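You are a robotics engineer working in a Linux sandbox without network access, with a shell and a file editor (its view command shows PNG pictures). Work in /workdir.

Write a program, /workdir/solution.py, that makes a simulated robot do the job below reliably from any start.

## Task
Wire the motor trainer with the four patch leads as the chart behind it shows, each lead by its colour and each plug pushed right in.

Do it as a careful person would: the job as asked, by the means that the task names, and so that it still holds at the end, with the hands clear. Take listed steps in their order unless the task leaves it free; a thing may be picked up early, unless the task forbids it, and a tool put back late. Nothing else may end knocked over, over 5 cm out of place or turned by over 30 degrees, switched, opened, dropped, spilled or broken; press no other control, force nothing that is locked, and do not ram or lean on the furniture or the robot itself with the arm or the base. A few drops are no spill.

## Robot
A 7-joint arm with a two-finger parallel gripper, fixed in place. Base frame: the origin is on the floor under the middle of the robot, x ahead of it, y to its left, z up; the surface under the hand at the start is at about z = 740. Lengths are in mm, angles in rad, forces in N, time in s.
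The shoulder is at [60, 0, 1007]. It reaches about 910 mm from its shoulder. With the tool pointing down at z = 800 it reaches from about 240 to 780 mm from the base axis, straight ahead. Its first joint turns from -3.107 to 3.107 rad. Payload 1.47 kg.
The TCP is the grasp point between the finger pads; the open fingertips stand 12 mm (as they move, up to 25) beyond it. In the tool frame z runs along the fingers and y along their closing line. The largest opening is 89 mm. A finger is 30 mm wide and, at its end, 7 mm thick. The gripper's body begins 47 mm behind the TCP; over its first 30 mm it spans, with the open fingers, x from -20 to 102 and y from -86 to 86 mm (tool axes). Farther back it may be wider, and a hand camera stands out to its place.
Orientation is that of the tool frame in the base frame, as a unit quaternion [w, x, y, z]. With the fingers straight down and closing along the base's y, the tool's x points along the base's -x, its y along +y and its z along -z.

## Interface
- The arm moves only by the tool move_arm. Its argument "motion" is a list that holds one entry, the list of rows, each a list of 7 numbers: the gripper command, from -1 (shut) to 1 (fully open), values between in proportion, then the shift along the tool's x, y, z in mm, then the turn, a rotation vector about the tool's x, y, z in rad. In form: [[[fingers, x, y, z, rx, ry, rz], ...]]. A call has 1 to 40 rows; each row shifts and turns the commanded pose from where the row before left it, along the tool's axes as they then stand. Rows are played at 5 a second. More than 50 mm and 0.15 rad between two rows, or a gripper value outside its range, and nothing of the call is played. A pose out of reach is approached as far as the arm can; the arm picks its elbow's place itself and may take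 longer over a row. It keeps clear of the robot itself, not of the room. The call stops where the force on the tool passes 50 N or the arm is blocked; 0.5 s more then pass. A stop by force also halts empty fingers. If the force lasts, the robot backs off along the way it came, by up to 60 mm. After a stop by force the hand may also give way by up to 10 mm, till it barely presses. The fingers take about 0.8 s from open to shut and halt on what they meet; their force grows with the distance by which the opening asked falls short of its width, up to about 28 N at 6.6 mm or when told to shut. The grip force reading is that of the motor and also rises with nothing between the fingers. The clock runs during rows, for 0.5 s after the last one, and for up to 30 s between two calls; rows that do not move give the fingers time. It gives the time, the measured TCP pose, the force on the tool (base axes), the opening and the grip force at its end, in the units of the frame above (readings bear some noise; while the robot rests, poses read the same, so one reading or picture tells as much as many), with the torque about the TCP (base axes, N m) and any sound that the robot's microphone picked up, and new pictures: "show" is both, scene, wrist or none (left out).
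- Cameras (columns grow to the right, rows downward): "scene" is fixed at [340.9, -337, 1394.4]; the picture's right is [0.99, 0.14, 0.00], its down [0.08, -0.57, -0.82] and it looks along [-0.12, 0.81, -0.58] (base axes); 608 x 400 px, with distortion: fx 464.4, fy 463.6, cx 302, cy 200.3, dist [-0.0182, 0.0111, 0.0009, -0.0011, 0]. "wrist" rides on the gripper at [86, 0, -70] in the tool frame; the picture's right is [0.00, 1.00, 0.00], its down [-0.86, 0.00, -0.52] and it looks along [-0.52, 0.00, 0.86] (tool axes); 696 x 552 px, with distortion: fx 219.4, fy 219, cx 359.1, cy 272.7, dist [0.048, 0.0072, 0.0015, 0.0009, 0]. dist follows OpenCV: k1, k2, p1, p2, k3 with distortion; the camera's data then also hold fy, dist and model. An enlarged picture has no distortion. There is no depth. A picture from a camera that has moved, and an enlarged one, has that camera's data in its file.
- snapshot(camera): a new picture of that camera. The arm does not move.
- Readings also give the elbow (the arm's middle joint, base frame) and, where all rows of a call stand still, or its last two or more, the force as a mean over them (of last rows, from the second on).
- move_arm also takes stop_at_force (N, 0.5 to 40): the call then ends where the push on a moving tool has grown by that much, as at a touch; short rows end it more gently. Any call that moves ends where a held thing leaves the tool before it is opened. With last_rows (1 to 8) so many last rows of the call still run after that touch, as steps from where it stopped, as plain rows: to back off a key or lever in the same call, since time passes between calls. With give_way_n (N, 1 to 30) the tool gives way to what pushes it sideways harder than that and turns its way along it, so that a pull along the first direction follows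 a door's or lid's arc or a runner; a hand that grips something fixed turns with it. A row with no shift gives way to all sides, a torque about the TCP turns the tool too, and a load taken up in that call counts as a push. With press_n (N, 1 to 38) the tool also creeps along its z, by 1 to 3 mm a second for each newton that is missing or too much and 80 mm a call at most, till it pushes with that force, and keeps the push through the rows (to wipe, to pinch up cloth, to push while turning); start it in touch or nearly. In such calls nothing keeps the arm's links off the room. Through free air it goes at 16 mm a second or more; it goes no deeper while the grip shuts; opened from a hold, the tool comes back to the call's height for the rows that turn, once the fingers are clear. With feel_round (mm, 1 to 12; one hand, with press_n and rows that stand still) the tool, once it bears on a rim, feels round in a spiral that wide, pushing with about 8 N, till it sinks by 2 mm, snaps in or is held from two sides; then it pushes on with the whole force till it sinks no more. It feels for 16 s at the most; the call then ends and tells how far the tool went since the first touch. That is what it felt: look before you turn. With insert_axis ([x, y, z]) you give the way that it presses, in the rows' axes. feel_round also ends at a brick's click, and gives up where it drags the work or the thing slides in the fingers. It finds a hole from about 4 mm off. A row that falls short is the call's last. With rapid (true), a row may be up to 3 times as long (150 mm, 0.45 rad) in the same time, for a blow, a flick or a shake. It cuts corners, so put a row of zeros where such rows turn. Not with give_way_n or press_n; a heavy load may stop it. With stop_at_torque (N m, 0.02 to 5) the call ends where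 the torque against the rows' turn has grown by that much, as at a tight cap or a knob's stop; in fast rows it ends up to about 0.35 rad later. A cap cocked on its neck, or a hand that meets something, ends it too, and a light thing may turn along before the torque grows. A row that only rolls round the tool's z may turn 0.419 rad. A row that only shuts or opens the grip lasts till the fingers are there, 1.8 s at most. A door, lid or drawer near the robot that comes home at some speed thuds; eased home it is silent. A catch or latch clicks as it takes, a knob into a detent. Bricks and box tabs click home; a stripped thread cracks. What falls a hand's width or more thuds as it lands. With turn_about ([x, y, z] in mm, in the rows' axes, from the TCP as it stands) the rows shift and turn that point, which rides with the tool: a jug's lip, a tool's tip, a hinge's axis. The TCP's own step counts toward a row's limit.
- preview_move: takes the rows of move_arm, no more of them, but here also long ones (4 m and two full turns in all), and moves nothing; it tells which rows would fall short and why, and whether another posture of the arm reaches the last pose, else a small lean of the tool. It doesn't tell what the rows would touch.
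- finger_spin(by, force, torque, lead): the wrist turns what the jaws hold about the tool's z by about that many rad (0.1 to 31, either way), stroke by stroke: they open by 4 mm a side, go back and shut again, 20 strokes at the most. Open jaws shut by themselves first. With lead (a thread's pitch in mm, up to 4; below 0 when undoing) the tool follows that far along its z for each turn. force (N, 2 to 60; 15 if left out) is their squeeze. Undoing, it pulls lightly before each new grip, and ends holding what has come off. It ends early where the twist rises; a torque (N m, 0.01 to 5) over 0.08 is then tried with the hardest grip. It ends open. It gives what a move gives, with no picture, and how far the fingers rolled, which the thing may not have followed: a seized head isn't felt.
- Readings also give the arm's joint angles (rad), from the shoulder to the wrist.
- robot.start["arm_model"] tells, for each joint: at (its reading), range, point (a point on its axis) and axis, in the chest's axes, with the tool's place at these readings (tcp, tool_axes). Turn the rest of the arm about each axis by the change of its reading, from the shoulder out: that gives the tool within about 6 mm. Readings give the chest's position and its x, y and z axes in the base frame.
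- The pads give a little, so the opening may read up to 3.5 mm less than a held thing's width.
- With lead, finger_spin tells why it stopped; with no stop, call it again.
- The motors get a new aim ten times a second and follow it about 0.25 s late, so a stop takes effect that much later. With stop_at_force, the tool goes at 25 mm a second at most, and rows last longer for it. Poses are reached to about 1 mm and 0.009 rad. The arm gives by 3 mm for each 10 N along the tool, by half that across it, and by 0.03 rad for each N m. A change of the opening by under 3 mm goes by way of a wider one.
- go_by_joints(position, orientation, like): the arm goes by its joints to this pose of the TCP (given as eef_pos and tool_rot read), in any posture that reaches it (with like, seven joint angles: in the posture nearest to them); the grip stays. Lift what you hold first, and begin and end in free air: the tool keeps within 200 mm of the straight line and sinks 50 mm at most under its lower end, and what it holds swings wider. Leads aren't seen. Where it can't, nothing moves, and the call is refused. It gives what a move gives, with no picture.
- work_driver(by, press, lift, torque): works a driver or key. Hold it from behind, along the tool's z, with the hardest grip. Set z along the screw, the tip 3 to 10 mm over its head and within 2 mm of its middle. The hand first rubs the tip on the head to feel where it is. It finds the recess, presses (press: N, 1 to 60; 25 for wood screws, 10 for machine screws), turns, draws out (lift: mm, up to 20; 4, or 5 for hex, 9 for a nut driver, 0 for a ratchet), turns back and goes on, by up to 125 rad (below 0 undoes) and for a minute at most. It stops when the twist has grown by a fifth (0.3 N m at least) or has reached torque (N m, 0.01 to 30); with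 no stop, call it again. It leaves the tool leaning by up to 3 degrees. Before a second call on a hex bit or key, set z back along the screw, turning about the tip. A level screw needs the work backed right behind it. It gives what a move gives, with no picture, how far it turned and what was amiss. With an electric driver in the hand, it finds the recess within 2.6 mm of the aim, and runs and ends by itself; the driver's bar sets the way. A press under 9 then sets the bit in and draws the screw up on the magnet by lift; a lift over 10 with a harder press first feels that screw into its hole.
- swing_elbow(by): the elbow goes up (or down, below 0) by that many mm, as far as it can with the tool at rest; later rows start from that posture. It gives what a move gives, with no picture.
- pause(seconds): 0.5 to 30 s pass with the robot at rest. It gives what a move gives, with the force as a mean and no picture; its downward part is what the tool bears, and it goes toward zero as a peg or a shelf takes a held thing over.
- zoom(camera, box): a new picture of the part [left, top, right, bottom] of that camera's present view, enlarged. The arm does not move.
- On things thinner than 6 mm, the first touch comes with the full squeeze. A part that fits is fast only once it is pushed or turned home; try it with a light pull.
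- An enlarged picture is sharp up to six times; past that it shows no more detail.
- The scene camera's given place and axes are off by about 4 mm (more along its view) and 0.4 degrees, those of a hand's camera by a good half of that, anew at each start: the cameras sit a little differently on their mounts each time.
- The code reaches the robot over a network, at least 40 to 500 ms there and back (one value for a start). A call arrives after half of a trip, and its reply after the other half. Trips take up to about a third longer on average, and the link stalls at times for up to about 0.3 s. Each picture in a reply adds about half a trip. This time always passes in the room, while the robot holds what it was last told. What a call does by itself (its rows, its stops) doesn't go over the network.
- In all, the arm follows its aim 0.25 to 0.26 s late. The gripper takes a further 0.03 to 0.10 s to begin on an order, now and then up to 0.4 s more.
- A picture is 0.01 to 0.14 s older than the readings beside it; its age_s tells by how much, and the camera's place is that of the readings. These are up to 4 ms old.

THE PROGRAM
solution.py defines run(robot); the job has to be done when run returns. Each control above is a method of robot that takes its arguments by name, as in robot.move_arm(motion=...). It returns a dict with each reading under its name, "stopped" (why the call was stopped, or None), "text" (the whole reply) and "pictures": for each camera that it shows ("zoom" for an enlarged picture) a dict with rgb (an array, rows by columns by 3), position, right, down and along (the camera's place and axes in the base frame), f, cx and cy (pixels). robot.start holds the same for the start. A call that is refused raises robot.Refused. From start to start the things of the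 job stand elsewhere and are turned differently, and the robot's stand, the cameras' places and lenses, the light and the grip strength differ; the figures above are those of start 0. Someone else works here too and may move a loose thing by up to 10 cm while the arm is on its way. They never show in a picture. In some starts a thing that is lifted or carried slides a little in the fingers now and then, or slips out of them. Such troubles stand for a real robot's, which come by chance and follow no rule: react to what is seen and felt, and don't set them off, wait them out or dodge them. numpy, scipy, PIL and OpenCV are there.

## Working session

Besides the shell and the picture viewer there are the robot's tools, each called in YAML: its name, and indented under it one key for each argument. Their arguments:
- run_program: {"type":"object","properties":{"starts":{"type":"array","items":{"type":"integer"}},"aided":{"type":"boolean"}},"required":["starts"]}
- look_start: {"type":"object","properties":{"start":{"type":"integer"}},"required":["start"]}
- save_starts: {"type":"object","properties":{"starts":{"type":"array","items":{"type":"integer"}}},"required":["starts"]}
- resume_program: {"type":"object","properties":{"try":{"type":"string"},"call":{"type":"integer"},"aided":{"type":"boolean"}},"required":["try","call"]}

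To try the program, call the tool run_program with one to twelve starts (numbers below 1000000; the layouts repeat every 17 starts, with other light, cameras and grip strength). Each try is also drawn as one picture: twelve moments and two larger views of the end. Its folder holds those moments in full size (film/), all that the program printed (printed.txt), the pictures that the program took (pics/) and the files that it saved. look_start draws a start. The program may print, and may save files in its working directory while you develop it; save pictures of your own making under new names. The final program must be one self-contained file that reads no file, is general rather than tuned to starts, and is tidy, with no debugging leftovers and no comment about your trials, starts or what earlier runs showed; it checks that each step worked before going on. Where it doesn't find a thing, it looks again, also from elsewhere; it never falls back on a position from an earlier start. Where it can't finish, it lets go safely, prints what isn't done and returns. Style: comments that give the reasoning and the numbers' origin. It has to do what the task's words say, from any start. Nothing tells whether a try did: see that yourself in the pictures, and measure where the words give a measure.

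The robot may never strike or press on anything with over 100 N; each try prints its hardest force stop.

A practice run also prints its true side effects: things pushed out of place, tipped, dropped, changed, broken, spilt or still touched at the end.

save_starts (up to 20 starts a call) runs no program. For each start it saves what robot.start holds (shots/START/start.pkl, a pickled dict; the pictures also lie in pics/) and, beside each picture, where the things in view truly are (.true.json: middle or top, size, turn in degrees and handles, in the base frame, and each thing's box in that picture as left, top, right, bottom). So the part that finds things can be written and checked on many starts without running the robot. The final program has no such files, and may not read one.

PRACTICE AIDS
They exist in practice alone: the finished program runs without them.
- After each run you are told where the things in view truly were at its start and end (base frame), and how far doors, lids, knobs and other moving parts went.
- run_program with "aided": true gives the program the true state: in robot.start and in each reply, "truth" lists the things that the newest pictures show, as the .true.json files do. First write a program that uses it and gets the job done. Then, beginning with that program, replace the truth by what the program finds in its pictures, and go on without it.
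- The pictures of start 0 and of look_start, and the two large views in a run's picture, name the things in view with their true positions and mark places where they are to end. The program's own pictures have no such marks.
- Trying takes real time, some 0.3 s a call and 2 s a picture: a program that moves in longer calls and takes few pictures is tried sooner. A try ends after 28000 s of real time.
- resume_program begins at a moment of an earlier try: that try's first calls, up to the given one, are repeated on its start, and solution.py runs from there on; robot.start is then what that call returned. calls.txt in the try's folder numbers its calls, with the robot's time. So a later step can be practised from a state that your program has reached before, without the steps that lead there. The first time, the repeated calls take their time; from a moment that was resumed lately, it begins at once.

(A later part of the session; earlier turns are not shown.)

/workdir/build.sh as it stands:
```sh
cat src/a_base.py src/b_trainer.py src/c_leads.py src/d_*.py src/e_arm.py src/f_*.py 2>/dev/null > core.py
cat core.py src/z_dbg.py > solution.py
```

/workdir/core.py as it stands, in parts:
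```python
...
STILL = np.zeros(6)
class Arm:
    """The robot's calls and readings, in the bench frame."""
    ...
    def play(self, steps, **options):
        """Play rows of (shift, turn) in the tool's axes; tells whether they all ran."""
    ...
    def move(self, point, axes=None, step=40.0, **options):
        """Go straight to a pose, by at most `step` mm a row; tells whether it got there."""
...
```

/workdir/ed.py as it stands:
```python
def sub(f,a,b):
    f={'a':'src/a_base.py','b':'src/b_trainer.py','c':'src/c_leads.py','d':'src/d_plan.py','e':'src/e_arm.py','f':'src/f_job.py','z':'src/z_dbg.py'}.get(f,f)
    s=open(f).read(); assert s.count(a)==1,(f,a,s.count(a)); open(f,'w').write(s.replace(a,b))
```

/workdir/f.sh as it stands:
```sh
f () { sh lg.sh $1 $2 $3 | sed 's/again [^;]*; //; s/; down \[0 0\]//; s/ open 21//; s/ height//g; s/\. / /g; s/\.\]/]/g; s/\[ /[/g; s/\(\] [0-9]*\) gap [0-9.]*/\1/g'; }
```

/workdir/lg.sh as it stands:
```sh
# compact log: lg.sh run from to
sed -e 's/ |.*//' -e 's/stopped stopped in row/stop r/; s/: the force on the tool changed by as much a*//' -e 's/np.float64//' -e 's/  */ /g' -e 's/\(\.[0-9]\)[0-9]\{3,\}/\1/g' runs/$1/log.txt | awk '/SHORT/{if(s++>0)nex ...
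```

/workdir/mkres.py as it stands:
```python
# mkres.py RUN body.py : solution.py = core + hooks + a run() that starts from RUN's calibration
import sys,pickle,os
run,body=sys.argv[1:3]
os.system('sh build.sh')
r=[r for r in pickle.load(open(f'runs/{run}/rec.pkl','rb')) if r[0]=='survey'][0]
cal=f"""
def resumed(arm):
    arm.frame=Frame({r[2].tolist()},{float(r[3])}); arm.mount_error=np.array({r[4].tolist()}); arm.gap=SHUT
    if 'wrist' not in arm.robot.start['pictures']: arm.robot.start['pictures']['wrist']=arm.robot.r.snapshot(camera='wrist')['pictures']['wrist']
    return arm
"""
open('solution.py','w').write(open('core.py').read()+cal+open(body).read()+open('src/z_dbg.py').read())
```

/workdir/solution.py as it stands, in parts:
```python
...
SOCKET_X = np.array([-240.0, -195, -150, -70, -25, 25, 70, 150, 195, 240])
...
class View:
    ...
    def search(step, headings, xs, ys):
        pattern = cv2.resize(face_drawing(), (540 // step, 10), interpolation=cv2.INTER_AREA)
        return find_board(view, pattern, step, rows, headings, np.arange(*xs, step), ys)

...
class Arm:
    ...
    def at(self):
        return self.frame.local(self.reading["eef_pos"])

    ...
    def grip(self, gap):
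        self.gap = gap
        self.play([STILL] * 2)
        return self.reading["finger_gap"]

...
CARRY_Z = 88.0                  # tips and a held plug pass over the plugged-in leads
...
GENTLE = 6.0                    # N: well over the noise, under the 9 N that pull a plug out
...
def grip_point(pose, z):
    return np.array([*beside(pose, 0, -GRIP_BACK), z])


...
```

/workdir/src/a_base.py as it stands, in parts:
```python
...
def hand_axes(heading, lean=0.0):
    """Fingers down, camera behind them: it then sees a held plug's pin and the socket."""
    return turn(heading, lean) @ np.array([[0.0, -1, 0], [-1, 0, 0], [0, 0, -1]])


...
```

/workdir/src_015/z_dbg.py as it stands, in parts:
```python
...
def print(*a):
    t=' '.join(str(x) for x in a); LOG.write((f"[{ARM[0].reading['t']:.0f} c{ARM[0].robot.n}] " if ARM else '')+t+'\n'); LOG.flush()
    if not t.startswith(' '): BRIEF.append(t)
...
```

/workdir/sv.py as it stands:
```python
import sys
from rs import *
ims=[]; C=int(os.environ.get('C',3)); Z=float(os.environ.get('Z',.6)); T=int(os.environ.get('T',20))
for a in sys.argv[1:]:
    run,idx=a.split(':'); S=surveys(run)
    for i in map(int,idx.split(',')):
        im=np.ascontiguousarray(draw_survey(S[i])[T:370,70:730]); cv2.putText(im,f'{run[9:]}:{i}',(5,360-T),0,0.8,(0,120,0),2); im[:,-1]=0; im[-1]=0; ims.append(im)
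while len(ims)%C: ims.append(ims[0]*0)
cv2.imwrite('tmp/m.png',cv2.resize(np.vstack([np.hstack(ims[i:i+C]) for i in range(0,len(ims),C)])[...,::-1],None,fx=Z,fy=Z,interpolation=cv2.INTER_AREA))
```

run_program:
  starts: [75,77,70,79,51,54,55,56]
  aided: true

```text
start 75: the program ran to its end; ended at 608 s after 264 calls; force stops 0; side effects: none; picture: runs/019_start75/film.png
truly, at the start (base frame, mm): red patch lead middle [275.0, 452.0, 744.0]; red patch plug middle [275.0, 563.0, 746.0], turned -24.0 degrees; red patch plug middle [356.0, 524.0, 746.0], turned -24.0 degrees; black patch lead middle [75.0, 582.0, 743.0]; black patch plug middle [168.0, 642.0, 746.0], turned -81.0 degrees; black patch plug middle [182.0, 553.0, 746.0], turned -81.0 degrees; yellow patch lead middle [367.0, 323.0, 744.0]; yellow patch plug middle [378.0, 430.0, 746.0], turned -34.0 degrees; yellow patch plug middle [466.0, 384.0, 746.0], turned -36.0 degrees; blue patch lead middle [316.0, 388.0, 743.0]; blue patch plug middle [379.0, 479.0, 746.0], turned -60.0 degrees; blue patch plug middle [423.0, 405.0, 746.0], turned -53.0 degrees; pocket multimeter middle [559.0, 132.0, 748.0], turned 43.0 degrees; servo carton middle [629.0, 202.0, 750.0], turned -41.0 degrees
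truly, at the end (base frame, mm): red patch lead middle [265.0, 554.0, 766.0]; red patch plug middle [279.0, 675.0, 782.0], turned -45.0 degrees; red patch plug middle [367.0, 586.0, 782.0], turned -44.0 degrees; black patch lead middle [279.0, 540.0, 768.0]; black patch plug middle [311.0, 643.0, 782.0], turned -45.0 degrees; black patch plug middle [399.0, 555.0, 782.0], turned -45.0 degrees; yellow patch lead middle [429.0, 394.0, 769.0]; yellow patch plug middle [434.0, 519.0, 782.0], turned -45.0 degrees; yellow patch plug middle [555.0, 399.0, 782.0], turned -45.0 degrees; blue patch lead middle [425.0, 388.0, 767.0]; blue patch plug middle [466.0, 487.0, 782.0], turned -45.0 degrees; blue patch plug middle [523.0, 431.0, 782.0], turned -45.0 degrees; wiring chart middle [574.0, 694.0, 915.0], turned -45.0 degrees
truly, parts that move: brown kit box inner wall turns from 90 (shut) to 0 (open) degrees: -0 at the start, -0 to -0 on the way, -0 at the end
blu-p; red3; red1; yel5; yel8; blu-TUG; blu7; blu6; bla-p; bla2; bla4; All four leads are plugged in as the chart shows. END 8

start 77: the program ran to its end; ended at 787 s after 318 calls; force stops 0; side effects: none; picture: runs/019_start77/film.png
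truly, at the start (base frame, mm): red patch lead middle [262.0, 408.0, 743.0]; red patch plug middle [288.0, 514.0, 746.0], turned -38.0 degrees; red patch plug middle [361.0, 461.0, 746.0], turned -40.0 degrees; black patch lead middle [153.0, 531.0, 743.0]; black patch plug middle [203.0, 629.0, 746.0], turned -51.0 degrees; black patch plug middle [260.0, 560.0, 746.0], turned -51.0 degrees; yellow patch lead middle [399.0, 252.0, 743.0]; yellow patch plug middle [429.0, 358.0, 746.0], turned -40.0 degrees; yellow patch plug middle [498.0, 301.0, 746.0], turned -40.0 degrees; blue patch lead middle [287.0, 396.0, 744.0]; blue patch plug middle [328.0, 498.0, 746.0], turned -45.0 degrees; blue patch plug middle [391.0, 434.0, 746.0], turned -46.0 degrees; wiring chart middle [503.0, 694.0, 915.0], turned -45.0 degrees
truly, at the end (base frame, mm): red patch lead middle [183.0, 562.0, 769.0]; red patch plug middle [208.0, 675.0, 782.0], turned -45.0 degrees; red patch plug middle [296.0, 587.0, 782.0], turned -45.0 degrees; black patch lead middle [211.0, 538.0, 761.0]; black patch plug middle [240.0, 643.0, 782.0], turned -45.0 degrees; black patch plug middle [328.0, 554.0, 782.0], turned -44.0 degrees; yellow patch lead middle [358.0, 394.0, 770.0]; yellow patch plug middle [364.0, 519.0, 782.0], turned -45.0 degrees; yellow patch plug middle [484.0, 399.0, 782.0], turned -45.0 degrees; blue patch lead middle [363.0, 382.0, 776.0]; blue patch plug middle [395.0, 487.0, 782.0], turned -45.0 degrees; blue patch plug middle [452.0, 431.0, 782.0], turned -45.0 degrees; wiring chart middle [503.0, 694.0, 915.0], turned -45.0 degrees
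truly, parts that move: brown kit box inner wall turns from 90 (shut) to 0 (open) degrees: -0 at the start, -0 to -0 on the way, -0 at the end
blu7; blu6; bla2; bla4; red-p; red-TUG; red lead: the fingers did not close on the cable; red3; red lead: the fingers did not close on the plug; red-TUG; red-p; red3; red1; yel-p; yel5; yel8; All four leads are plugged in as the chart shows. END 8

start 70: the program ran to its end; ended at 698 s after 301 calls; force stops 0; side effects: none; picture: runs/019_start70/film.png
truly, at the start (base frame, mm): red patch lead middle [288.0, 392.0, 743.0]; red patch plug middle [340.0, 490.0, 746.0], turned -52.0 degrees; red patch plug middle [395.0, 418.0, 746.0], turned -52.0 degrees; black patch lead middle [142.0, 454.0, 743.0]; black patch plug middle [114.0, 561.0, 746.0], turned -10.0 degrees; black patch plug middle [203.0, 547.0, 746.0], turned -9.0 degrees; yellow patch lead middle [441.0, 213.0, 743.0]; yellow patch plug middle [418.0, 321.0, 746.0], turned -12.0 degrees; yellow patch plug middle [506.0, 302.0, 746.0], turned -12.0 degrees; blue patch lead middle [345.0, 394.0, 744.0]; blue patch plug middle [398.0, 492.0, 746.0], turned -52.0 degrees; blue patch plug middle [453.0, 420.0, 746.0], turned -52.0 degrees; pocket multimeter middle [559.0, 132.0, 748.0], turned 43.0 degrees; servo carton middle [629.0, 202.0, 750.0], turned -41.0 degrees; brown kit box right front ear middle [656.0, 5.0, 741.0], turned to -0.0 degrees (shut 90.0, open 0.0); brown kit box inner wall middle [708.0, 131.0, 741.0], turned to -0.0 degrees (shut 90.0, open 0.0)
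truly, at the end (base frame, mm): red patch lead middle [254.0, 562.0, 769.0]; red patch plug middle [279.0, 675.0, 782.0], turned -45.0 degrees; red patch plug middle [367.0, 587.0, 782.0], turned -45.0 degrees; black patch lead middle [285.0, 531.0, 767.0]; black patch plug middle [311.0, 643.0, 782.0], turned -45.0 degrees; black patch plug middle [399.0, 555.0, 782.0], turned -45.0 degrees; yellow patch lead middle [429.0, 393.0, 771.0]; yellow patch plug middle [434.0, 519.0, 782.0], turned -45.0 degrees; yellow patch plug middle [555.0, 399.0, 782.0], turned -45.0 degrees; blue patch lead middle [423.0, 391.0, 766.0]; blue patch plug middle [466.0, 488.0, 782.0], turned -45.0 degrees; blue patch plug middle [523.0, 431.0, 782.0], turned -45.0 degrees; wiring chart middle [574.0, 694.0, 915.0], turned -45.0 degrees
truly, parts that move: brown kit box right front ear turns from 90 (shut) to 0 (open) degrees: -0 at the start, -0 to -0 on the way, -0 at the end; brown kit box inner wall turns from 90 (shut) to 0 (open) degrees: -0 at the start, -0 to -0 on the way, -0 at the end
blu7; blu6; bla-p; bla2; bla4; red-p; red-TUG; red-p; red3; red1; yel8; yel-TUG; yel5; All four leads are plugged in as the chart shows. END 8

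start 79: the program ran to its end; ended at 521 s after 226 calls; force stops 0; side effects: none; picture: runs/019_start79/film.png
truly, at the start (base frame, mm): red patch lead middle [297.0, 368.0, 743.0]; red patch plug middle [375.0, 453.0, 746.0], turned -73.0 degrees; red patch plug middle [401.0, 367.0, 746.0], turned -73.0 degrees; black patch lead middle [187.0, 337.0, 743.0]; black patch plug middle [266.0, 414.0, 746.0], turned -70.0 degrees; black patch plug middle [297.0, 330.0, 746.0], turned -70.0 degrees; yellow patch lead middle [480.0, 136.0, 743.0]; yellow patch plug middle [531.0, 234.0, 746.0], turned -49.0 degrees; yellow patch plug middle [586.0, 165.0, 746.0], turned -50.0 degrees; blue patch lead middle [486.0, 156.0, 744.0]; blue patch plug middle [482.0, 262.0, 746.0], turned -28.0 degrees; blue patch plug middle [580.0, 229.0, 746.0], turned -30.0 degrees
truly, at the end (base frame, mm): red patch lead middle [343.0, 410.0, 768.0]; red patch plug middle [350.0, 533.0, 782.0], turned -45.0 degrees; red patch plug middle [438.0, 445.0, 782.0], turned -45.0 degrees; black patch lead middle [350.0, 395.0, 769.0]; black patch plug middle [381.0, 502.0, 782.0], turned -45.0 degrees; black patch plug middle [470.0, 413.0, 782.0], turned -45.0 degrees; yellow patch lead middle [500.0, 252.0, 770.0]; yellow patch plug middle [505.0, 378.0, 782.0], turned -45.0 degrees; yellow patch plug middle [625.0, 258.0, 782.0], turned -45.0 degrees; blue patch lead middle [494.0, 248.0, 767.0]; blue patch plug middle [537.0, 346.0, 782.0], turned -45.0 degrees; blue patch plug middle [593.0, 289.0, 782.0], turned -45.0 degrees; wiring chart middle [645.0, 553.0, 915.0], turned -45.0 degrees
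truly, parts that move: brown kit box inner wall turns from 90 (shut) to 0 (open) degrees: -0 at the start, -0 to -0 on the way, -0 at the end
red1; red3; blu6; blu7; yel8; yel5; bla2; bla4; black lead: something lies under the fingertips; bla4; All four leads are plugged in as the chart shows. END 8

start 51: the program ran to its end; ended at 559 s after 244 calls; force stops 0; side effects: none; picture: runs/019_start51/film.png
truly, at the start (base frame, mm): red patch lead middle [241.0, 325.0, 744.0]; red patch plug middle [275.0, 430.0, 746.0], turned -42.0 degrees; red patch plug middle [342.0, 370.0, 746.0], turned -42.0 degrees; black patch lead middle [159.0, 420.0, 743.0]; black patch plug middle [148.0, 530.0, 746.0], turned -18.0 degrees; black patch plug middle [233.0, 502.0, 746.0], turned -18.0 degrees; yellow patch lead middle [427.0, 168.0, 743.0]; yellow patch plug middle [398.0, 275.0, 746.0], turned -9.0 degrees; yellow patch plug middle [487.0, 261.0, 746.0], turned -9.0 degrees; blue patch lead middle [281.0, 317.0, 743.0]; blue patch plug middle [314.0, 423.0, 746.0], turned -42.0 degrees; blue patch plug middle [382.0, 363.0, 746.0], turned -42.0 degrees; processor module middle [-48.0, 670.0, 761.0], turned -45.0 degrees; blue fuse middle [27.0, 694.0, 762.0], turned -45.0 degrees; red fuse middle [-10.0, 731.0, 762.0], turned -45.0 degrees; encoder knob middle [-97.0, 719.0, 768.0], turned -45.0 degrees
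truly, at the end (base frame, mm): red patch lead middle [183.0, 491.0, 769.0]; red patch plug middle [208.0, 604.0, 782.0], turned -45.0 degrees; red patch plug middle [296.0, 516.0, 782.0], turned -45.0 degrees; black patch lead middle [214.0, 461.0, 766.0]; black patch plug middle [240.0, 572.0, 782.0], turned -45.0 degrees; black patch plug middle [328.0, 484.0, 782.0], turned -45.0 degrees; yellow patch lead middle [359.0, 323.0, 769.0]; yellow patch plug middle [364.0, 449.0, 782.0], turned -45.0 degrees; yellow patch plug middle [484.0, 328.0, 782.0], turned -45.0 degrees; blue patch lead middle [355.0, 317.0, 766.0]; blue patch plug middle [395.0, 417.0, 782.0], turned -45.0 degrees; blue patch plug middle [452.0, 360.0, 782.0], turned -44.0 degrees; wiring chart middle [504.0, 628.0, 915.0], turned -46.0 degrees
truly, parts that move: brown kit box inner wall turns from 90 (shut) to 0 (open) degrees: -0 at the start, -0 to -0 on the way, -0 at the end
bla2; bla4; red-p; red3; red1; blu7; blu-TUG; blu6; yel8; yel5; All four leads are plugged in as the chart shows. END 8

start 54: the program ran to its end; ended at 653 s after 245 calls; force stops 0; side effects: none; picture: runs/019_start54/film.png
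truly, at the start (base frame, mm): red patch lead middle [389.0, 161.0, 743.0]; red patch plug middle [490.0, 205.0, 746.0], turned -91.0 degrees; red patch plug middle [489.0, 115.0, 746.0], turned -91.0 degrees; black patch lead middle [343.0, 384.0, 743.0]; black patch plug middle [453.0, 371.0, 746.0], turned -121.0 degrees; black patch plug middle [407.0, 294.0, 746.0], turned -121.0 degrees; yellow patch lead middle [237.0, 12.0, 741.0]; yellow patch plug middle [346.0, 32.0, 746.0], turned -104.0 degrees; yellow patch plug middle [324.0, -55.0, 746.0], turned -104.0 degrees; blue patch lead middle [379.0, -69.0, 743.0]; blue patch plug middle [448.0, 12.0, 746.0], turned -67.0 degrees; blue patch plug middle [483.0, -71.0, 746.0], turned -67.0 degrees; servo carton middle [438.0, -302.0, 750.0], turned -86.0 degrees; pocket multimeter middle [338.0, -302.0, 748.0], turned -2.0 degrees; jumper wire carton middle [533.0, -302.0, 748.0], turned -93.0 degrees; wiring chart middle [755.0, 107.0, 915.0], turned -89.0 degrees
truly, at the end (base frame, mm): red patch lead middle [427.0, 217.0, 767.0]; red patch plug middle [524.0, 280.0, 782.0], turned -90.0 degrees; red patch plug middle [524.0, 155.0, 782.0], turned -90.0 degrees; black patch lead middle [427.0, 172.0, 769.0]; black patch plug middle [525.0, 235.0, 782.0], turned -90.0 degrees; black patch plug middle [524.0, 110.0, 782.0], turned -90.0 degrees; yellow patch lead middle [431.0, -25.0, 771.0]; yellow patch plug middle [524.0, 60.0, 782.0], turned -90.0 degrees; yellow patch plug middle [524.0, -110.0, 782.0], turned -90.0 degrees; blue patch lead middle [431.0, -28.0, 769.0]; blue patch plug middle [524.0, 15.0, 782.0], turned -90.0 degrees; blue patch plug middle [524.0, -65.0, 782.0], turned -90.0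 degrees; wiring chart middle [755.0, 107.0, 915.0], turned -89.0 degrees
truly, parts that move: brown kit box inner wall turns from 90 (shut) to 0 (open) degrees: -0 at the start, -0 to -0 on the way, -0 at the end; brown kit box wall top turns from 90 (shut) to 0 (open) degrees: -0 at the start, -0 to -0 on the way, -0 at the end
red3; red1; blu6; blu7; yel-p; yel5; yel8; bla-p; bla2; bla4; All four leads are plugged in as the chart shows. END 8

start 55: the program ran to its end; ended at 561 s after 238 calls; force stops 0; side effects: none; picture: runs/019_start55/film.png
truly, at the start (base frame, mm): red patch lead middle [265.0, 476.0, 743.0]; red patch plug middle [307.0, 578.0, 746.0], turned -46.0 degrees; red patch plug middle [369.0, 513.0, 746.0], turned -46.0 degrees; black patch lead middle [180.0, 441.0, 743.0]; black patch plug middle [225.0, 542.0, 746.0], turned -48.0 degrees; black patch plug middle [286.0, 475.0, 746.0], turned -48.0 degrees; yellow patch lead middle [497.0, 209.0, 743.0]; yellow patch plug middle [588.0, 271.0, 746.0], turned -80.0 degrees; yellow patch plug middle [604.0, 182.0, 746.0], turned -80.0 degrees; blue patch lead middle [419.0, 304.0, 743.0]; blue patch plug middle [447.0, 411.0, 746.0], turned -39.0 degrees; blue patch plug middle [517.0, 354.0, 746.0], turned -39.0 degrees; pocket multimeter middle [629.0, 61.0, 748.0], turned 43.0 degrees; servo carton middle [700.0, 132.0, 750.0], turned -41.0 degrees; wiring chart middle [654.0, 621.0, 915.0], turned -46.0 degrees; jumper wire carton middle [767.0, 199.0, 748.0], turned -48.0 degrees
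truly, at the end (base frame, mm): red patch lead middle [325.0, 491.0, 768.0]; red patch plug middle [349.0, 604.0, 782.0], turned -45.0 degrees; red patch plug middle [438.0, 516.0, 782.0], turned -45.0 degrees; black patch lead middle [356.0, 459.0, 769.0]; black patch plug middle [381.0, 572.0, 782.0], turned -45.0 degrees; black patch plug middle [470.0, 484.0, 782.0], turned -45.0 degrees; yellow patch lead middle [500.0, 323.0, 771.0]; yellow patch plug middle [505.0, 448.0, 782.0], turned -45.0 degrees; yellow patch plug middle [625.0, 328.0, 782.0], turned -45.0 degrees; blue patch lead middle [495.0, 318.0, 766.0]; blue patch plug middle [537.0, 417.0, 782.0], turned -45.0 degrees; blue patch plug middle [593.0, 360.0, 782.0], turned -45.0 degrees; wiring chart middle [654.0, 621.0, 915.0], turned -46.0 degrees
truly, parts that move: brown kit box inner wall turns from 90 (shut) to 0 (open) degrees: -0 at the start, -0 to -0 on the way, -0 at the end
blu7; blu6; yel-p; yel8; yel5; bla-p; bla2; bla4; red1; red3; All four leads are plugged in as the chart shows. END 8

start 56: the program ran to its end; ended at 630 s after 243 calls; force stops 0; side effects: none; picture: runs/019_start56/film.png
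truly, at the start (base frame, mm): red patch lead middle [276.0, 383.0, 743.0]; red patch plug middle [276.0, 494.0, 746.0], turned -24.0 degrees; red patch plug middle [358.0, 457.0, 746.0], turned -24.0 degrees; black patch lead middle [160.0, 488.0, 743.0]; black patch plug middle [171.0, 598.0, 746.0], turned -30.0 degrees; black patch plug middle [249.0, 553.0, 746.0], turned -30.0 degrees; yellow patch lead middle [496.0, 196.0, 743.0]; yellow patch plug middle [496.0, 306.0, 746.0], turned -24.0 degrees; yellow patch plug middle [578.0, 269.0, 746.0], turned -24.0 degrees; blue patch lead middle [400.0, 340.0, 743.0]; blue patch plug middle [437.0, 444.0, 746.0], turned -44.0 degrees; blue patch plug middle [502.0, 382.0, 746.0], turned -44.0 degrees; pocket multimeter middle [594.0, 96.0, 748.0], turned 43.0 degrees
truly, at the end (base frame, mm): red patch lead middle [300.0, 519.0, 767.0]; red patch plug middle [314.0, 639.0, 782.0], turned -45.0 degrees; red patch plug middle [402.0, 551.0, 782.0], turned -45.0 degrees; black patch lead middle [313.0, 505.0, 769.0]; black patch plug middle [346.0, 608.0, 782.0], turned -45.0 degrees; black patch plug middle [434.0, 520.0, 782.0], turned -46.0 degrees; yellow patch lead middle [465.0, 358.0, 769.0]; yellow patch plug middle [470.0, 484.0, 782.0], turned -45.0 degrees; yellow patch plug middle [590.0, 364.0, 782.0], turned -45.0 degrees; blue patch lead middle [459.0, 354.0, 767.0]; blue patch plug middle [501.0, 452.0, 782.0], turned -45.0 degrees; blue patch plug middle [558.0, 395.0, 782.0], turned -44.0 degrees; wiring chart middle [557.0, 720.0, 915.0], turned -46.0 degrees
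truly, parts that move: brown kit box inner wall turns from 90 (shut) to 0 (open) degrees: -0 at the start, -0 to -0 on the way, -0 at the end
red3; red-TUG; red1; blu6; blu7; yel8; yel5; bla-p; bla4; bla2; All four leads are plugged in as the chart shows. END 8
```

```bash
cd /workdir; grep -hE "miss|still held|slipped|no longer|heard|left the tool" runs/01[4579]*/log.txt | sed 's/^\[[^]]*\] *//' | cut -c1-70 | sort | uniq -c | sort -rn | head -20; . ./f.sh; f 019_start77 5 8 | cut -c1-300; f 019_start79 7 8 | cut -c1-300; C=5 Z=.45 T=80 python sv.py 019_start77:4,5,6,7,8 019_start75:5,6,7,8,-1 019_start51:6,7 019_start56:1,2 019_start70:7
```

```text
      2 still held True 2.8
      1 stopped stopped in row 6: the held thing left the tool; the commande [
      1 stopped stopped in row 2: the held thing left the tool; the commande [
      1 still held True 2.9
      1 still held False 44.6
      1 still held False 20.7
      1 still held False 20.5
      1 still held False 20.0
      1 miss [8.7 0.6 3.2]
      1 miss [4.7 3.  1.7]
      1 miss [4.3 2.  1.4]
      1 miss [4.  1.8 0.2]
      1 miss [3.8 3.4 0.2]
      1 miss [2.3 1.  4.8]
      1 miss [2.2 4.7 1.9]
      1 miss [2.2 1.8 2.9]
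      1 miss [2.2 1.6 4.9]
      1 miss [1.6 3.3 2. ]
      1 miss [1.4 2.4 4. ]
      1 miss [1.4 1.4 4.6]
[321 c129] survey 5 : 4 in 2bla1.2 4bla1.3 6blu0.4 7blu0.8; MOVE red [64 -57 5] -0.15 -0.02 -> 3; tug [51 -155 -0.1] 2 [6.8 -205.2 -0.1]; miss [-1 -3.9 1.8]; room 2.4 z 25.5 open 15; gap 0.5 z 27.8; red lead: the fingers did not close on the cable
[359 c145] survey 6 : 4 in 2bla1.2 4bla1.0 6blu0.4 7blu0.3; MOVE red [64 -57 5] -0.14 -0.02 -> 3; miss [-0.2 -2.3 5.2]; down [-15 -9]; room -11.2 z 30.5 open 18; miss [-2.4 -0.1 3.3]; gap 0.0 z 36.4; red lead: the fingers did not close on the plug; stop r 1 [-3.5, 3.1, -2.0]; still held False 20.0; 
[405 c165] survey 7 : 4 in 2bla0.9 4bla0.9 6blu-0.5 7blu0.6; MOVE red [64 -57 5] -0.15 -0.03 -> 3; tug [56.5 -108.7 -0.1] 5 [12.5 -158.6 -0.1]; room 15.0 z 25.5 open 15; gap 3.3 z 24.7; miss [1 -2.5 3.7]; miss [2.6 0.1 -4.6]
[449 c184] survey 8 : 4 in 2bla0.5 4bla0.5 6blu0.2 7blu0.3; MOVE red [-93 -78 6] 0.23 -0.04 -> [-200 -107 0.5]; miss [-3.3 1.9 1.5]; room 17.6 z 26.5; gap 12.0 z 26.8

[426 c179] survey 7 : 1 in 1red-0.1 2bla2.1 3red0.3 5yel-0.9 6blu0.5 7blu0.9 8yel-1.0; MOVE black [-75 -109 5] -0.45 -0.02 -> 4; down [-15 -12]; room -14.9 z 30.5 open 18; stop r 4 [-0.2, 0.5, 1.1]; stop r 4 [0.3, 0.0, 0.5]; stop r 5 [-0.2, 0.6, 0.5]; black lead: something lies under the fingertips
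[465 c199] survey 8 : 1 in 1red0.1 2bla1.2 3red0.5 5yel-0.4 6blu0.6 7blu1.0 8yel-0.8; MOVE black [-43 -87 5] -0.58 -0.09 -> 4; down [15 9]; room -14.7 z 30.5 open 18; gap 11.9 z 30.6; inhand [0.6 6.8 -23.9] 91; held [38.7 -25.7] -0.03; touch [-0.1 6.8 -1.8]; push [-0.5 19.9 0.1] 1
```

View /workdir/tmp/m.png

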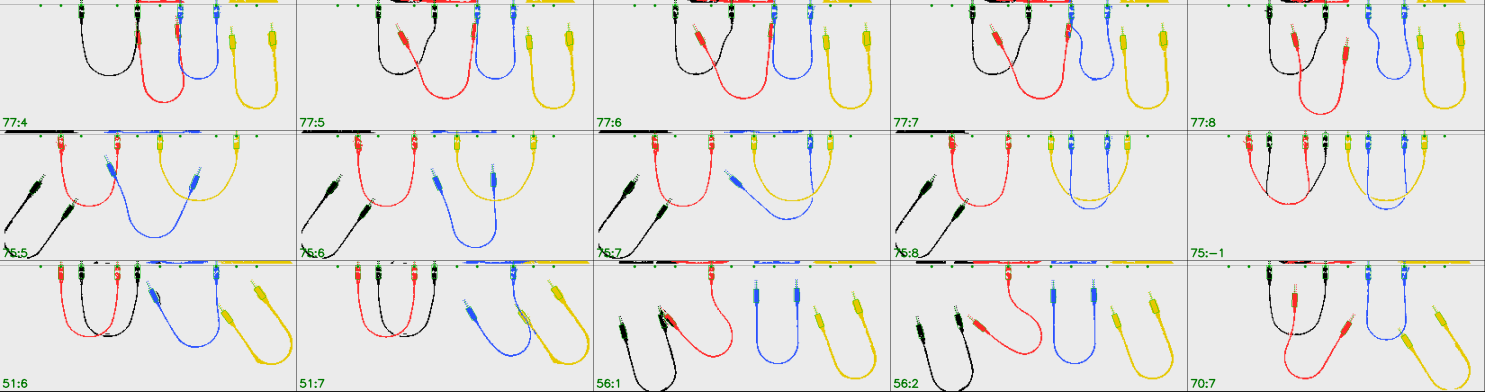

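```bash
cd /workdir && grep -c miss runs/019*/log.txt | tr '\n' ' '; grep -v "survey\|again\|inhand\|held\|down\|room" runs/019_start77/log.txt | sed -n '1,48p' | cut -c1-60 | paste - - ; grep -h "  gap" runs/01[4579]*/log.txt >/dev/null; python - <<'E'
import glob,re,numpy as np
D=[]
for f in glob.glob('/workdir/runs/01[4579]*/log.txt'):
    t=open(f).read()
    for a,b in re.findall(r'room [\d.]+ z (2[56].5) open \d+\n(?:.*miss.*\n)*.*gap [\d.]+ z ([\d.]+)',t): D.append(float(b)-float(a))
print(len(D),np.percentile(D,[0,1,5,25,50,75,95,99,100]))
E
```

```text
runs/019_start51/log.txt:2 runs/019_start54/log.txt:27 runs/019_start55/log.txt:5 runs/019_start56/log.txt:0 runs/019_start70/log.txt:28 runs/019_start75/log.txt:23 runs/019_start77/log.txt:37 runs/019_start79/log.txt:8 [6 c2]   joints [-0.6  0.6  1.9  2.1 -0.6  1.3 -2.9]	[30 c10]   miss [4.7 3.  1.7]
[39 c14]   miss [-0.1 -1.1 -5.1]	[41 c15]  MOVE blue [105. -57.   5.] -0.02 -0.03 -> 7
[60 c21]   gap 11.9 z 26.3	[72 c27]   touch [-0.5  5.9  0.1]
[77 c28]   push [-0.6 18.7  0.9] 1	[90 c34]   miss [-1.1  3.8 -4.2]
[92 c35]   miss [-2.1 -3.7  4.1]	[99 c38]  MOVE blue [ 17. -54.   5.] 0.33 -0.02 -> 6
[115 c44]   gap 11.9 z 28.5	[121 c46]   miss [ 3.   1.8 -2.1]
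[127 c50]   touch [-1.   3.1  0.1]	[134 c51]   push [-1.  19.3  0.4] 1
[155 c61]   miss [2.3 1.  4.8]	[155 c61]  MOVE black [-167.  -52.    5.] -0.1 -0.03 -> 2
[162 c62]   miss [-3.7 -0.8  1.5]	[171 c67]   gap 11.9 z 25.3
[182 c73]   touch [-0.   3.7  1.3]	[195 c74]   push [-1.  18.   0.8] 1
[216 c84]   miss [ 3.2 -3.1  3.4]	[216 c84]  MOVE black [-76. -60.   5.] -0.02 -0.03 -> 4
[230 c90]   gap 12.1 z 25.3	[243 c96]   touch [ 1.1  0.3 -1.2]
[249 c97]   push [-0.4 18.4  2.3] 1	[259 c102]   miss [-1.2  0.2 -7. ]
[261 c103]   miss [0.2 0.1 5.7]	[268 c106]   miss [ 4.  -1.1 -0.5]
[270 c107]  MOVE red [-24. -73.   5.] 0.12 -0.03 -> [-100.  	[285 c114]   gap 11.9 z 31.2
[321 c129]   miss [-0.5  3.6 -6.3]	[321 c129]  MOVE red [ 64. -57.   5.] -0.15 -0.02 -> 3
[321 c129]   tug [  51.  -155.    -0.1] 2 [   6.8 -205.2   -	[327 c130]   miss [-1.  -3.9  1.8]
[335 c135]   gap 0.5 z 27.8	[335 c135] red lead: the fingers did not close on the cable
[359 c145]  MOVE red [ 64. -57.   5.] -0.14 -0.02 -> 3	[364 c146]   miss [-0.2 -2.3  5.2]
[374 c151]   miss [-2.4 -0.1  3.3]	[375 c152]   gap 0.0 z 36.4
[375 c152] red lead: the fingers did not close on the plug	[377 c154]   stopped stopped in row 1: the force on the tool
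[387 c157]   miss [8.7 0.6 3.2]	[396 c161]   miss [-2.3 -3.4 -2. ]
[402 c164]   miss [-2.5  2.9 -2.6]	[405 c165]  MOVE red [ 64. -57.   5.] -0.15 -0.03 -> 3
[405 c165]   tug [  56.5 -108.7   -0.1] 5 [  12.5 -158.6   -	[419 c171]   gap 3.3 z 24.7
272 [-1.7   -1.529 -1.245 -0.5    0.     0.6    1.5    2.229  2.5  ]
```

```bash
cd /workdir && cat > tmp/b1.py <<'E'
def run(robot):
    arm=resumed(Arm(robot)); arm.side=-1
    for p,o in (((200,-5,190),{}),((50,-160,118),{}),((50,-160,88),{}),((50,-160,64),dict(stop_at_force=6)),((50,-160,55),dict(stop_at_force=6,step=3))):
        arm.move(p,hand_axes(-0.1),**o); out=[np.round(arm.at-p,1)]
        for i in range(3):
            arm.play([STILL]); out.append(np.round(arm.at-p,1))
        print(*out)
    print(arm.reading['text'][:300])
E
python mkres.py 019_start77 tmp/b1.py
```

```text
(no output)
```

resume_program:
  try: "019_start77"
  call: 15

```text
start 77: the program ran to its end; ended at 64 s after 20 calls; force stops 0; side effects: none; picture: runs/020_start77/film.png
truly, at the start (base frame, mm): red patch lead middle [262.0, 408.0, 743.0]; red patch plug middle [288.0, 514.0, 746.0], turned -38.0 degrees; red patch plug middle [361.0, 461.0, 746.0], turned -40.0 degrees; black patch lead middle [153.0, 531.0, 743.0]; black patch plug middle [203.0, 629.0, 746.0], turned -51.0 degrees; black patch plug middle [260.0, 560.0, 746.0], turned -51.0 degrees; yellow patch lead middle [399.0, 252.0, 743.0]; yellow patch plug middle [429.0, 358.0, 746.0], turned -40.0 degrees; yellow patch plug middle [498.0, 301.0, 746.0], turned -40.0 degrees; blue patch lead middle [287.0, 396.0, 744.0]; blue patch plug middle [328.0, 498.0, 746.0], turned -45.0 degrees; blue patch plug middle [391.0, 434.0, 746.0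], turned -46.0 degrees; wiring chart middle [503.0, 694.0, 915.0], turned -45.0 degrees
truly, at the end (base frame, mm): red patch lead middle [262.0, 408.0, 743.0]; red patch plug middle [288.0, 514.0, 746.0], turned -38.0 degrees; red patch plug middle [361.0, 461.0, 746.0], turned -40.0 degrees; black patch lead middle [153.0, 531.0, 743.0]; black patch plug middle [203.0, 629.0, 746.0], turned -51.0 degrees; black patch plug middle [260.0, 560.0, 746.0], turned -51.0 degrees; yellow patch lead middle [399.0, 252.0, 743.0]; yellow patch plug middle [429.0, 358.0, 746.0], turned -40.0 degrees; yellow patch plug middle [498.0, 301.0, 746.0], turned -40.0 degrees; blue patch lead middle [287.0, 396.0, 744.0]; blue patch plug middle [328.0, 498.0, 746.0], turned -45.0 degrees; blue patch plug middle [391.0, 434.0, 746.0], turned -46.0 degrees; pocket multimeter middle [488.0, 132.0, 748.0], turned 43.0 degrees; servo carton middle [559.0, 202.0, 750.0], turned -41.0 degrees; wiring chart middle [503.0, 694.0, 915.0], turned -45.0 degrees; jumper wire carton middle [626.0, 270.0, 748.0], turned -48.0 degrees
truly, parts that move: brown kit box inner wall turns from 90 (shut) to 0 (open) degrees: -0 at the start, -0 to -0 on the way, -0 at the end
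[ 1.3 -0.7  0.1] [ 1.2 -0.5  0.1] [ 1.2 -0.5 -0. ] [ 1.2 -0.5 -0. ]; [-2.3  4.6 -0.7] [-1.9  5.2 -0.5] [-1.9  5.1 -0.5] [-1.9  5.1 -0.5]; [ 0.2 -0.9  2.1] [ 0.3 -0.7  2.3] [ 0.3 -0.8  2.2] [ 0.3 -0.8  2.2]; [-0.  -0.8  0.3] [ 0.  -0.7  0.4] [ 0.  -0.7  0.4] [ 0.  -0.7  0.4]; [-0.8  1.2 -0.6] [-0.8  1.1 -0.7] [-0.8  1.1 -0.7] [-0.8  1.1 -0.7]; t: 64.0
eef_pos: [278.2, 399.3, 794.3]
tool_rot: [0.004, -0.337, 0.941, 0.001]
contact_force: [-0.2, -0.3, 0.5]
mean force: [0.33, -0.13, -0.04]
torque: [0.0, 0.0, -0.03]
finger_gap: 1.7
grasp_force: 0.1
joint angles: [-0.159, 0.754, 1.285, 2.231, -0.972, 0.927, -2.084]
elbow: [277.8, 17.4, 1211.4]
 END 0
```

```bash
cd /workdir && python - <<'E'
from ed import sub
sub('e','''        if ran and np.linalg.norm(self.at - point) > 4: print('  miss', np.round(self.at - point, 1)) #DBG
''','')
sub('e','''    def look(self''','''    def ease_to(self, point, axes, step=40.0):
        """A move that stops at a touch. It can end some millimetres off; a second one mends that."""
        arrived = self.move(point, axes, step, stop_at_force=GENTLE)
        if arrived and np.linalg.norm(self.at - point) > 1.2:
            self.move(point, axes, step, stop_at_force=GENTLE)
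        return arrived

    def look(self''')
sub('e','''STILL = np.zeros(6)
''','''GENTLE = 6.0                    # N: well over the noise, under the 9 N that pull a plug out
STILL = np.zeros(6)
''')
sub('f','''GENTLE = 6.0                    # N: well over the noise, under the 9 N that pull a plug out
''','')
sub('f','''    if not (arm.move(way[0], axes)
            and all(arm.move(point, axes, stop_at_force=GENTLE) for point in way[1:])):''','''    if not (arm.move(way[0], axes) and all(arm.ease_to(point, axes) for point in way[1:])):''')
sub('f','''            arm.move(grip_point(pose, over + 2) + shift * aside, axes, stop_at_force=GENTLE)
        arm.move(grip_point(pose, z) + shift * aside, axes, step=3, stop_at_force=GENTLE)
''','''            arm.ease_to(grip_point(pose, over + 2) + shift * aside, axes)
        arm.ease_to(grip_point(pose, z) + shift * aside, axes, step=3)
''')
E
cat > tmp/inject.py <<'E'

# ---- fault injection
_N=Counter(); _press,_plug_in,_find,_carry=press,plug_in,find_trainer,carry
def find_trainer(view,near=None):
    _N['f']+=1; r=None if _N['f']<=2 or (near is None and view.rgb.shape[1]<650) else _find(view,near)
    print('find',r and np.round(r.origin)); return r
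def press(arm):
    _N['p']+=1
    if _N['p']==1:
        print('INJ-proud'); arm.move(arm.at+(0,6,0),step=2,stop_at_force=9); arm.clicks+=1
    else: _press(arm)
def plug_in(arm,colour,socket,drop):
    _N['i']+=1
    if _N['i']==3:
        print('INJ-drop'); _carry(arm,((arm.at[0]+SOCKET_X[socket])/2,-65,CARRY_Z),0); arm.grip(25); arm.grip(0)
    elif _N['i']>3 and socket in (1,8) and not _N['w']:
        _N['w']+=1; print('INJ-wrong'); socket={1:0,8:9}[socket]
    _plug_in(arm,colour,socket,drop)
MOST_MOVES=24
E
sh build.sh; cat tmp/inject.py >> solution.py; python - <<'E'
import glob,re,numpy as np
D=[]
for f in glob.glob('/workdir/runs/01[4579]*/log.txt'):
    for blk in open(f).read().split('MOVE')[1:]:
        m=re.search(r'room ([\d.]+)',blk); h=re.search(r'inhand \[(.*)\] (\d+)',blk)
        if m and h: D.append([*map(float,h[1].split()),float(h[2])])
print(len(D)); print(np.percentile(D,[0,1,50,99,100],axis=0).round(1).T)
E
```

```text
214
[[ -0.7  -0.6   0.    0.7   1.1]
 [  4.9   5.1   8.   11.4  12.3]
 [-23.3 -22.7 -20.4 -18.4 -17.3]
 [ 71.   89.   90.   93.9  96. ]]
```

run_program:
  starts: [57,59,61,63,64]
  aided: true

```text
start 57: the program ran to its end; ended at 705 s after 290 calls; force stops 0; side effects: none; picture: runs/021_start57/film.png
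truly, at the start (base frame, mm): red patch lead middle [296.0, 385.0, 744.0]; red patch plug middle [338.0, 490.0, 746.0], turned -46.0 degrees; red patch plug middle [406.0, 409.0, 746.0], turned -52.0 degrees; black patch lead middle [185.0, 512.0, 743.0]; black patch plug middle [167.0, 621.0, 746.0], turned -15.0 degrees; black patch plug middle [254.0, 598.0, 746.0], turned -15.0 degrees; yellow patch lead middle [491.0, 215.0, 743.0]; yellow patch plug middle [468.0, 323.0, 746.0], turned -12.0 degrees; yellow patch plug middle [556.0, 305.0, 746.0], turned -12.0 degrees; blue patch lead middle [374.0, 351.0, 743.0]; blue patch plug middle [376.0, 462.0, 746.0], turned -28.0 degrees; blue patch plug middle [458.0, 422.0, 746.0], turned -23.0 degrees
truly, at the end (base frame, mm): red patch lead middle [259.0, 558.0, 767.0]; red patch plug middle [279.0, 675.0, 782.0], turned -45.0 degrees; red patch plug middle [367.0, 587.0, 782.0], turned -45.0 degrees; black patch lead middle [278.0, 541.0, 769.0]; black patch plug middle [310.0, 643.0, 782.0], turned -45.0 degrees; black patch plug middle [399.0, 555.0, 782.0], turned -45.0 degrees; yellow patch lead middle [429.0, 394.0, 770.0]; yellow patch plug middle [434.0, 519.0, 782.0], turned -45.0 degrees; yellow patch plug middle [554.0, 399.0, 782.0], turned -45.0 degrees; blue patch lead middle [424.0, 390.0, 767.0]; blue patch plug middle [466.0, 488.0, 782.0], turned -45.0 degrees; blue patch plug middle [523.0, 431.0, 782.0], turned -45.0 degrees; wiring chart middle [574.0, 694.0, 915.0], turned -45.0 degrees
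truly, parts that move: brown kit box right front ear turns from 90 (shut) to 0 (open) degrees: -0 at the start, -0 to -0 on the way, -0 at the end; brown kit box right side turns from 90 (shut) to 0 (open) degrees: 0 at the start, 0 to 0 on the way, 0 at the end; brown kit box inner wall turns from 90 (shut) to 0 (open) degrees: -0 at the start, -0 to -0 on the way, -0 at the end
find None; find None; find None; find None; find None; find [426. 555. 740.]; find [426. 551. 740.]; red-p; red3; INJ-proud; red1; blu7; INJ-drop; blue lead: the plug slipped out; blu6; blu7; yel8; INJ-wrong; yel8; yel5; bla4; bla2; red-PRESS; All four leads are plugged in as the chart shows. END 8

start 59: the program ran to its end; ended at 897 s after 348 calls; force stops 0; side effects: none; picture: runs/021_start59/film.png
truly, at the start (base frame, mm): red patch lead middle [203.0, 377.0, 743.0]; red patch plug middle [270.0, 465.0, 746.0], turned -61.0 degrees; red patch plug middle [313.0, 386.0, 746.0], turned -61.0 degrees; black patch lead middle [99.0, 489.0, 743.0]; black patch plug middle [147.0, 588.0, 746.0], turned -50.0 degrees; black patch plug middle [205.0, 519.0, 746.0], turned -50.0 degrees; yellow patch lead middle [233.0, 190.0, 742.0]; yellow patch plug middle [318.0, 262.0, 746.0], turned -74.0 degrees; yellow patch plug middle [343.0, 175.0, 746.0], turned -74.0 degrees; blue patch lead middle [322.0, 239.0, 743.0]; blue patch plug middle [344.0, 348.0, 746.0], turned -36.0 degrees; blue patch plug middle [417.0, 295.0, 746.0], turned -36.0 degrees; wiring chart middle [608.0, 529.0, 915.0], turned -45.0 degrees; servo carton middle [594.0, 96.0, 750.0], turned -41.0 degrees; jumper wire carton middle [661.0, 163.0, 748.0], turned -48.0 degrees
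truly, at the end (base frame, mm): red patch lead middle [229.0, 449.0, 766.0]; red patch plug middle [243.0, 569.0, 782.0], turned -45.0 degrees; red patch plug middle [332.0, 480.0, 782.0], turned -45.0 degrees; black patch lead middle [243.0, 435.0, 768.0]; black patch plug middle [275.0, 537.0, 782.0], turned -45.0 degrees; black patch plug middle [364.0, 449.0, 782.0], turned -45.0 degrees; yellow patch lead middle [393.0, 287.0, 771.0]; yellow patch plug middle [399.0, 413.0, 782.0], turned -45.0 degrees; yellow patch plug middle [519.0, 293.0, 782.0], turned -45.0 degrees; blue patch lead middle [389.0, 283.0, 766.0]; blue patch plug middle [431.0, 381.0, 782.0], turned -45.0 degrees; blue patch plug middle [487.0, 325.0, 782.0], turned -45.0 degrees; wiring chart middle [608.0, 529.0, 915.0], turned -45.0 degrees
truly, parts that move: brown kit box right front ear turns from 90 (shut) to 0 (open) degrees: -0 at the start, -0 to -0 on the way, -0 at the end; brown kit box inner wall turns from 90 (shut) to 0 (open) degrees: -0 at the start, -0 to -0 on the way, -0 at the end
find None; find None; find None; find None; find None; find [392. 439. 740.]; find [395. 440. 740.]; red1; INJ-proud; red3; blu6; INJ-drop; blue lead: the plug slipped out; blu6; blu7; yel-p; yel5; yellow lead: something lies under the fingertips; yel8; INJ-wrong; yel8; yel5; bla-p; bla2; bla4; red-PRESS; All four leads are plugged in as the chart shows. END 8

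start 61: the program ran to its end; ended at 836 s after 339 calls; force stops 0; side effects: none; picture: runs/021_start61/film.png
truly, at the start (base frame, mm): red patch lead middle [277.0, 209.0, 744.0]; red patch plug middle [305.0, 316.0, 746.0], turned -38.0 degrees; red patch plug middle [376.0, 260.0, 746.0], turned -39.0 degrees; black patch lead middle [170.0, 277.0, 743.0]; black patch plug middle [184.0, 387.0, 746.0], turned -31.0 degrees; black patch plug middle [261.0, 340.0, 746.0], turned -31.0 degrees; yellow patch lead middle [493.0, 72.0, 743.0]; yellow patch plug middle [511.0, 181.0, 746.0], turned -33.0 degrees; yellow patch plug middle [587.0, 132.0, 746.0], turned -33.0 degrees; blue patch lead middle [332.0, 216.0, 743.0]; blue patch plug middle [371.0, 320.0, 746.0], turned -45.0 degrees; blue patch plug middle [435.0, 256.0, 746.0], turned -45.0 degrees; pocket multimeter middle [559.0, -10.0, 748.0], turned 43.0 degrees; servo carton middle [629.0, 61.0, 750.0], turned -41.0 degrees
truly, at the end (base frame, mm): red patch lead middle [254.0, 420.0, 767.0]; red patch plug middle [279.0, 534.0, 782.0], turned -45.0 degrees; red patch plug middle [367.0, 445.0, 782.0], turned -45.0 degrees; black patch lead middle [286.0, 388.0, 769.0]; black patch plug middle [311.0, 502.0, 782.0], turned -45.0 degrees; black patch plug middle [399.0, 413.0, 782.0], turned -45.0 degrees; yellow patch lead middle [429.0, 252.0, 771.0]; yellow patch plug middle [434.0, 378.0, 782.0], turned -45.0 degrees; yellow patch plug middle [554.0, 258.0, 782.0], turned -45.0 degrees; blue patch lead middle [424.0, 248.0, 766.0]; blue patch plug middle [466.0, 346.0, 782.0], turned -45.0 degrees; blue patch plug middle [523.0, 290.0, 782.0], turned -45.0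 degrees; wiring chart middle [568.0, 560.0, 915.0], turned -45.0 degrees
truly, parts that move: brown kit box right front ear turns from 90 (shut) to 0 (open) degrees: -0 at the start, -0 to -0 on the way, -0 at the end; brown kit box inner wall turns from 90 (shut) to 0 (open) degrees: -0 at the start, -0 to -0 on the way, -0 at the end; brown kit box wall top turns from 90 (shut) to 0 (open) degrees: -0 at the start, -0 to -0 on the way, -0 at the end
find None; find None; find None; find None; find None; find [428. 409. 740.]; find [430. 408. 740.]; red-p; red3; INJ-proud; red1; blu7; INJ-drop; blue lead: the plug slipped out; blu6; blu7; yel-p; yel8; INJ-wrong; yel8; yel5; bla-p; bla2; bla4; red-PRESS; All four leads are plugged in as the chart shows. END 8

start 63: the program ran to its end; ended at 889 s after 331 calls; force stops 0; side effects: none; picture: runs/021_start63/film.png
truly, at the start (base frame, mm): red patch lead middle [265.0, 311.0, 744.0]; red patch plug middle [308.0, 413.0, 746.0], turned -47.0 degrees; red patch plug middle [369.0, 347.0, 746.0], turned -47.0 degrees; black patch lead middle [48.0, 427.0, 743.0]; black patch plug middle [99.0, 525.0, 746.0], turned -52.0 degrees; black patch plug middle [155.0, 454.0, 746.0], turned -52.0 degrees; yellow patch lead middle [413.0, 122.0, 743.0]; yellow patch plug middle [448.0, 227.0, 746.0], turned -42.0 degrees; yellow patch plug middle [514.0, 167.0, 746.0], turned -42.0 degrees; blue patch lead middle [304.0, 301.0, 743.0]; blue patch plug middle [343.0, 405.0, 746.0], turned -44.0 degrees; blue patch plug middle [407.0, 342.0, 746.0], turned -44.0 degrees; pocket multimeter middle [523.0, 26.0, 748.0], turned 43.0 degrees; servo carton middle [594.0, 96.0, 750.0], turned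 -41.0 degrees; brown kit box inner wall middle [673.0, 25.0, 741.0], turned to -0.0 degrees (shut 90.0, open 0.0); jumper wire carton middle [661.0, 163.0, 748.0], turned -48.0 degrees
truly, at the end (base frame, mm): red patch lead middle [219.0, 456.0, 767.0]; red patch plug middle [243.0, 569.0, 782.0], turned -45.0 degrees; red patch plug middle [332.0, 481.0, 782.0], turned -45.0 degrees; black patch lead middle [250.0, 424.0, 769.0]; black patch plug middle [275.0, 537.0, 782.0], turned -45.0 degrees; black patch plug middle [364.0, 449.0, 782.0], turned -45.0 degrees; yellow patch lead middle [393.0, 288.0, 769.0]; yellow patch plug middle [399.0, 413.0, 782.0], turned -45.0 degrees; yellow patch plug middle [519.0, 293.0, 782.0], turned -45.0 degrees; blue patch lead middle [389.0, 283.0, 767.0]; blue patch plug middle [431.0, 381.0, 782.0], turned -45.0 degrees; blue patch plug middle [487.0, 325.0, 782.0], turned -45.0 degrees; wiring chart middle [538.0, 588.0, 915.0], turned -45.0 degrees
truly, parts that move: brown kit box inner wall turns from 90 (shut) to 0 (open) degrees: -0 at the start, -0 to -0 on the way, -0 at the end; brown kit box right front ear turns from 90 (shut) to 0 (open) degrees: -0 at the start, -0 to -0 on the way, -0 at the end
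find None; find None; find None; find None; find None; find [389. 443. 740.]; find [388. 441. 740.]; red-p; red3; INJ-proud; red1; yel-p; yel8; INJ-drop; yellow lead: the plug slipped out; yel8; INJ-wrong; yel8; yel5; blu7; blu6; bla-p; bla2; bla4; red-PRESS; All four leads are plugged in as the chart shows. END 8

start 64: the program ran to its end; ended at 911 s after 360 calls; force stops 0; side effects: none; picture: runs/021_start64/film.png
truly, at the start (base frame, mm): red patch lead middle [298.0, 257.0, 744.0]; red patch plug middle [355.0, 351.0, 746.0], turned -55.0 degrees; red patch plug middle [406.0, 278.0, 746.0], turned -55.0 degrees; black patch lead middle [208.0, 395.0, 743.0]; black patch plug middle [249.0, 497.0, 746.0], turned -46.0 degrees; black patch plug middle [312.0, 433.0, 746.0], turned -46.0 degrees; yellow patch lead middle [361.0, 110.0, 743.0]; yellow patch plug middle [428.0, 198.0, 746.0], turned -61.0 degrees; yellow patch plug middle [472.0, 120.0, 746.0], turned -61.0 degrees; blue patch lead middle [245.0, 251.0, 743.0]; blue patch plug middle [292.0, 351.0, 746.0], turned -49.0 degrees; blue patch plug middle [351.0, 282.0, 746.0], turned -50.0 degrees; pocket multimeter middle [559.0, -10.0, 748.0], turned 43.0 degrees; servo carton middle [629.0, 61.0, 750.0], turned -41.0 degrees; jumper wire carton middle [696.0, 128.0, 748.0], turned -48.0 degrees
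truly, at the end (base frame, mm): red patch lead middle [254.0, 420.0, 767.0]; red patch plug middle [278.0, 533.0, 782.0], turned -45.0 degrees; red patch plug middle [367.0, 445.0, 782.0], turned -45.0 degrees; black patch lead middle [285.0, 389.0, 768.0]; black patch plug middle [311.0, 502.0, 782.0], turned -45.0 degrees; black patch plug middle [399.0, 413.0, 782.0], turned -45.0 degrees; yellow patch lead middle [429.0, 253.0, 768.0]; yellow patch plug middle [434.0, 378.0, 782.0], turned -45.0 degrees; yellow patch plug middle [555.0, 258.0, 782.0], turned -45.0 degrees; blue patch lead middle [424.0, 247.0, 768.0]; blue patch plug middle [466.0, 346.0, 782.0], turned -45.0 degrees; blue patch plug middle [523.0, 290.0, 782.0], turned -45.0 degrees; wiring chart middle [574.0, 553.0, 915.0], turned -45.0 degrees
truly, parts that move: brown kit box right front ear turns from 90 (shut) to 0 (open) degrees: -0 at the start, -0 to -0 on the way, -0 at the end; brown kit box inner wall turns from 90 (shut) to 0 (open) degrees: -0 at the start, -0 to -0 on the way, -0 at the end
find None; find None; find None; find None; find None; find [426. 408. 740.]; find [428. 404. 740.]; red-p; red3; INJ-proud; red1; yel-p; yel8; INJ-drop; yellow lead: the plug slipped out; yel8; INJ-wrong; yel8; yel5; blu-p; blu7; blu6; bla4; bla-TUG; bla2; red-PRESS; All four leads are plugged in as the chart shows. END 8
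```

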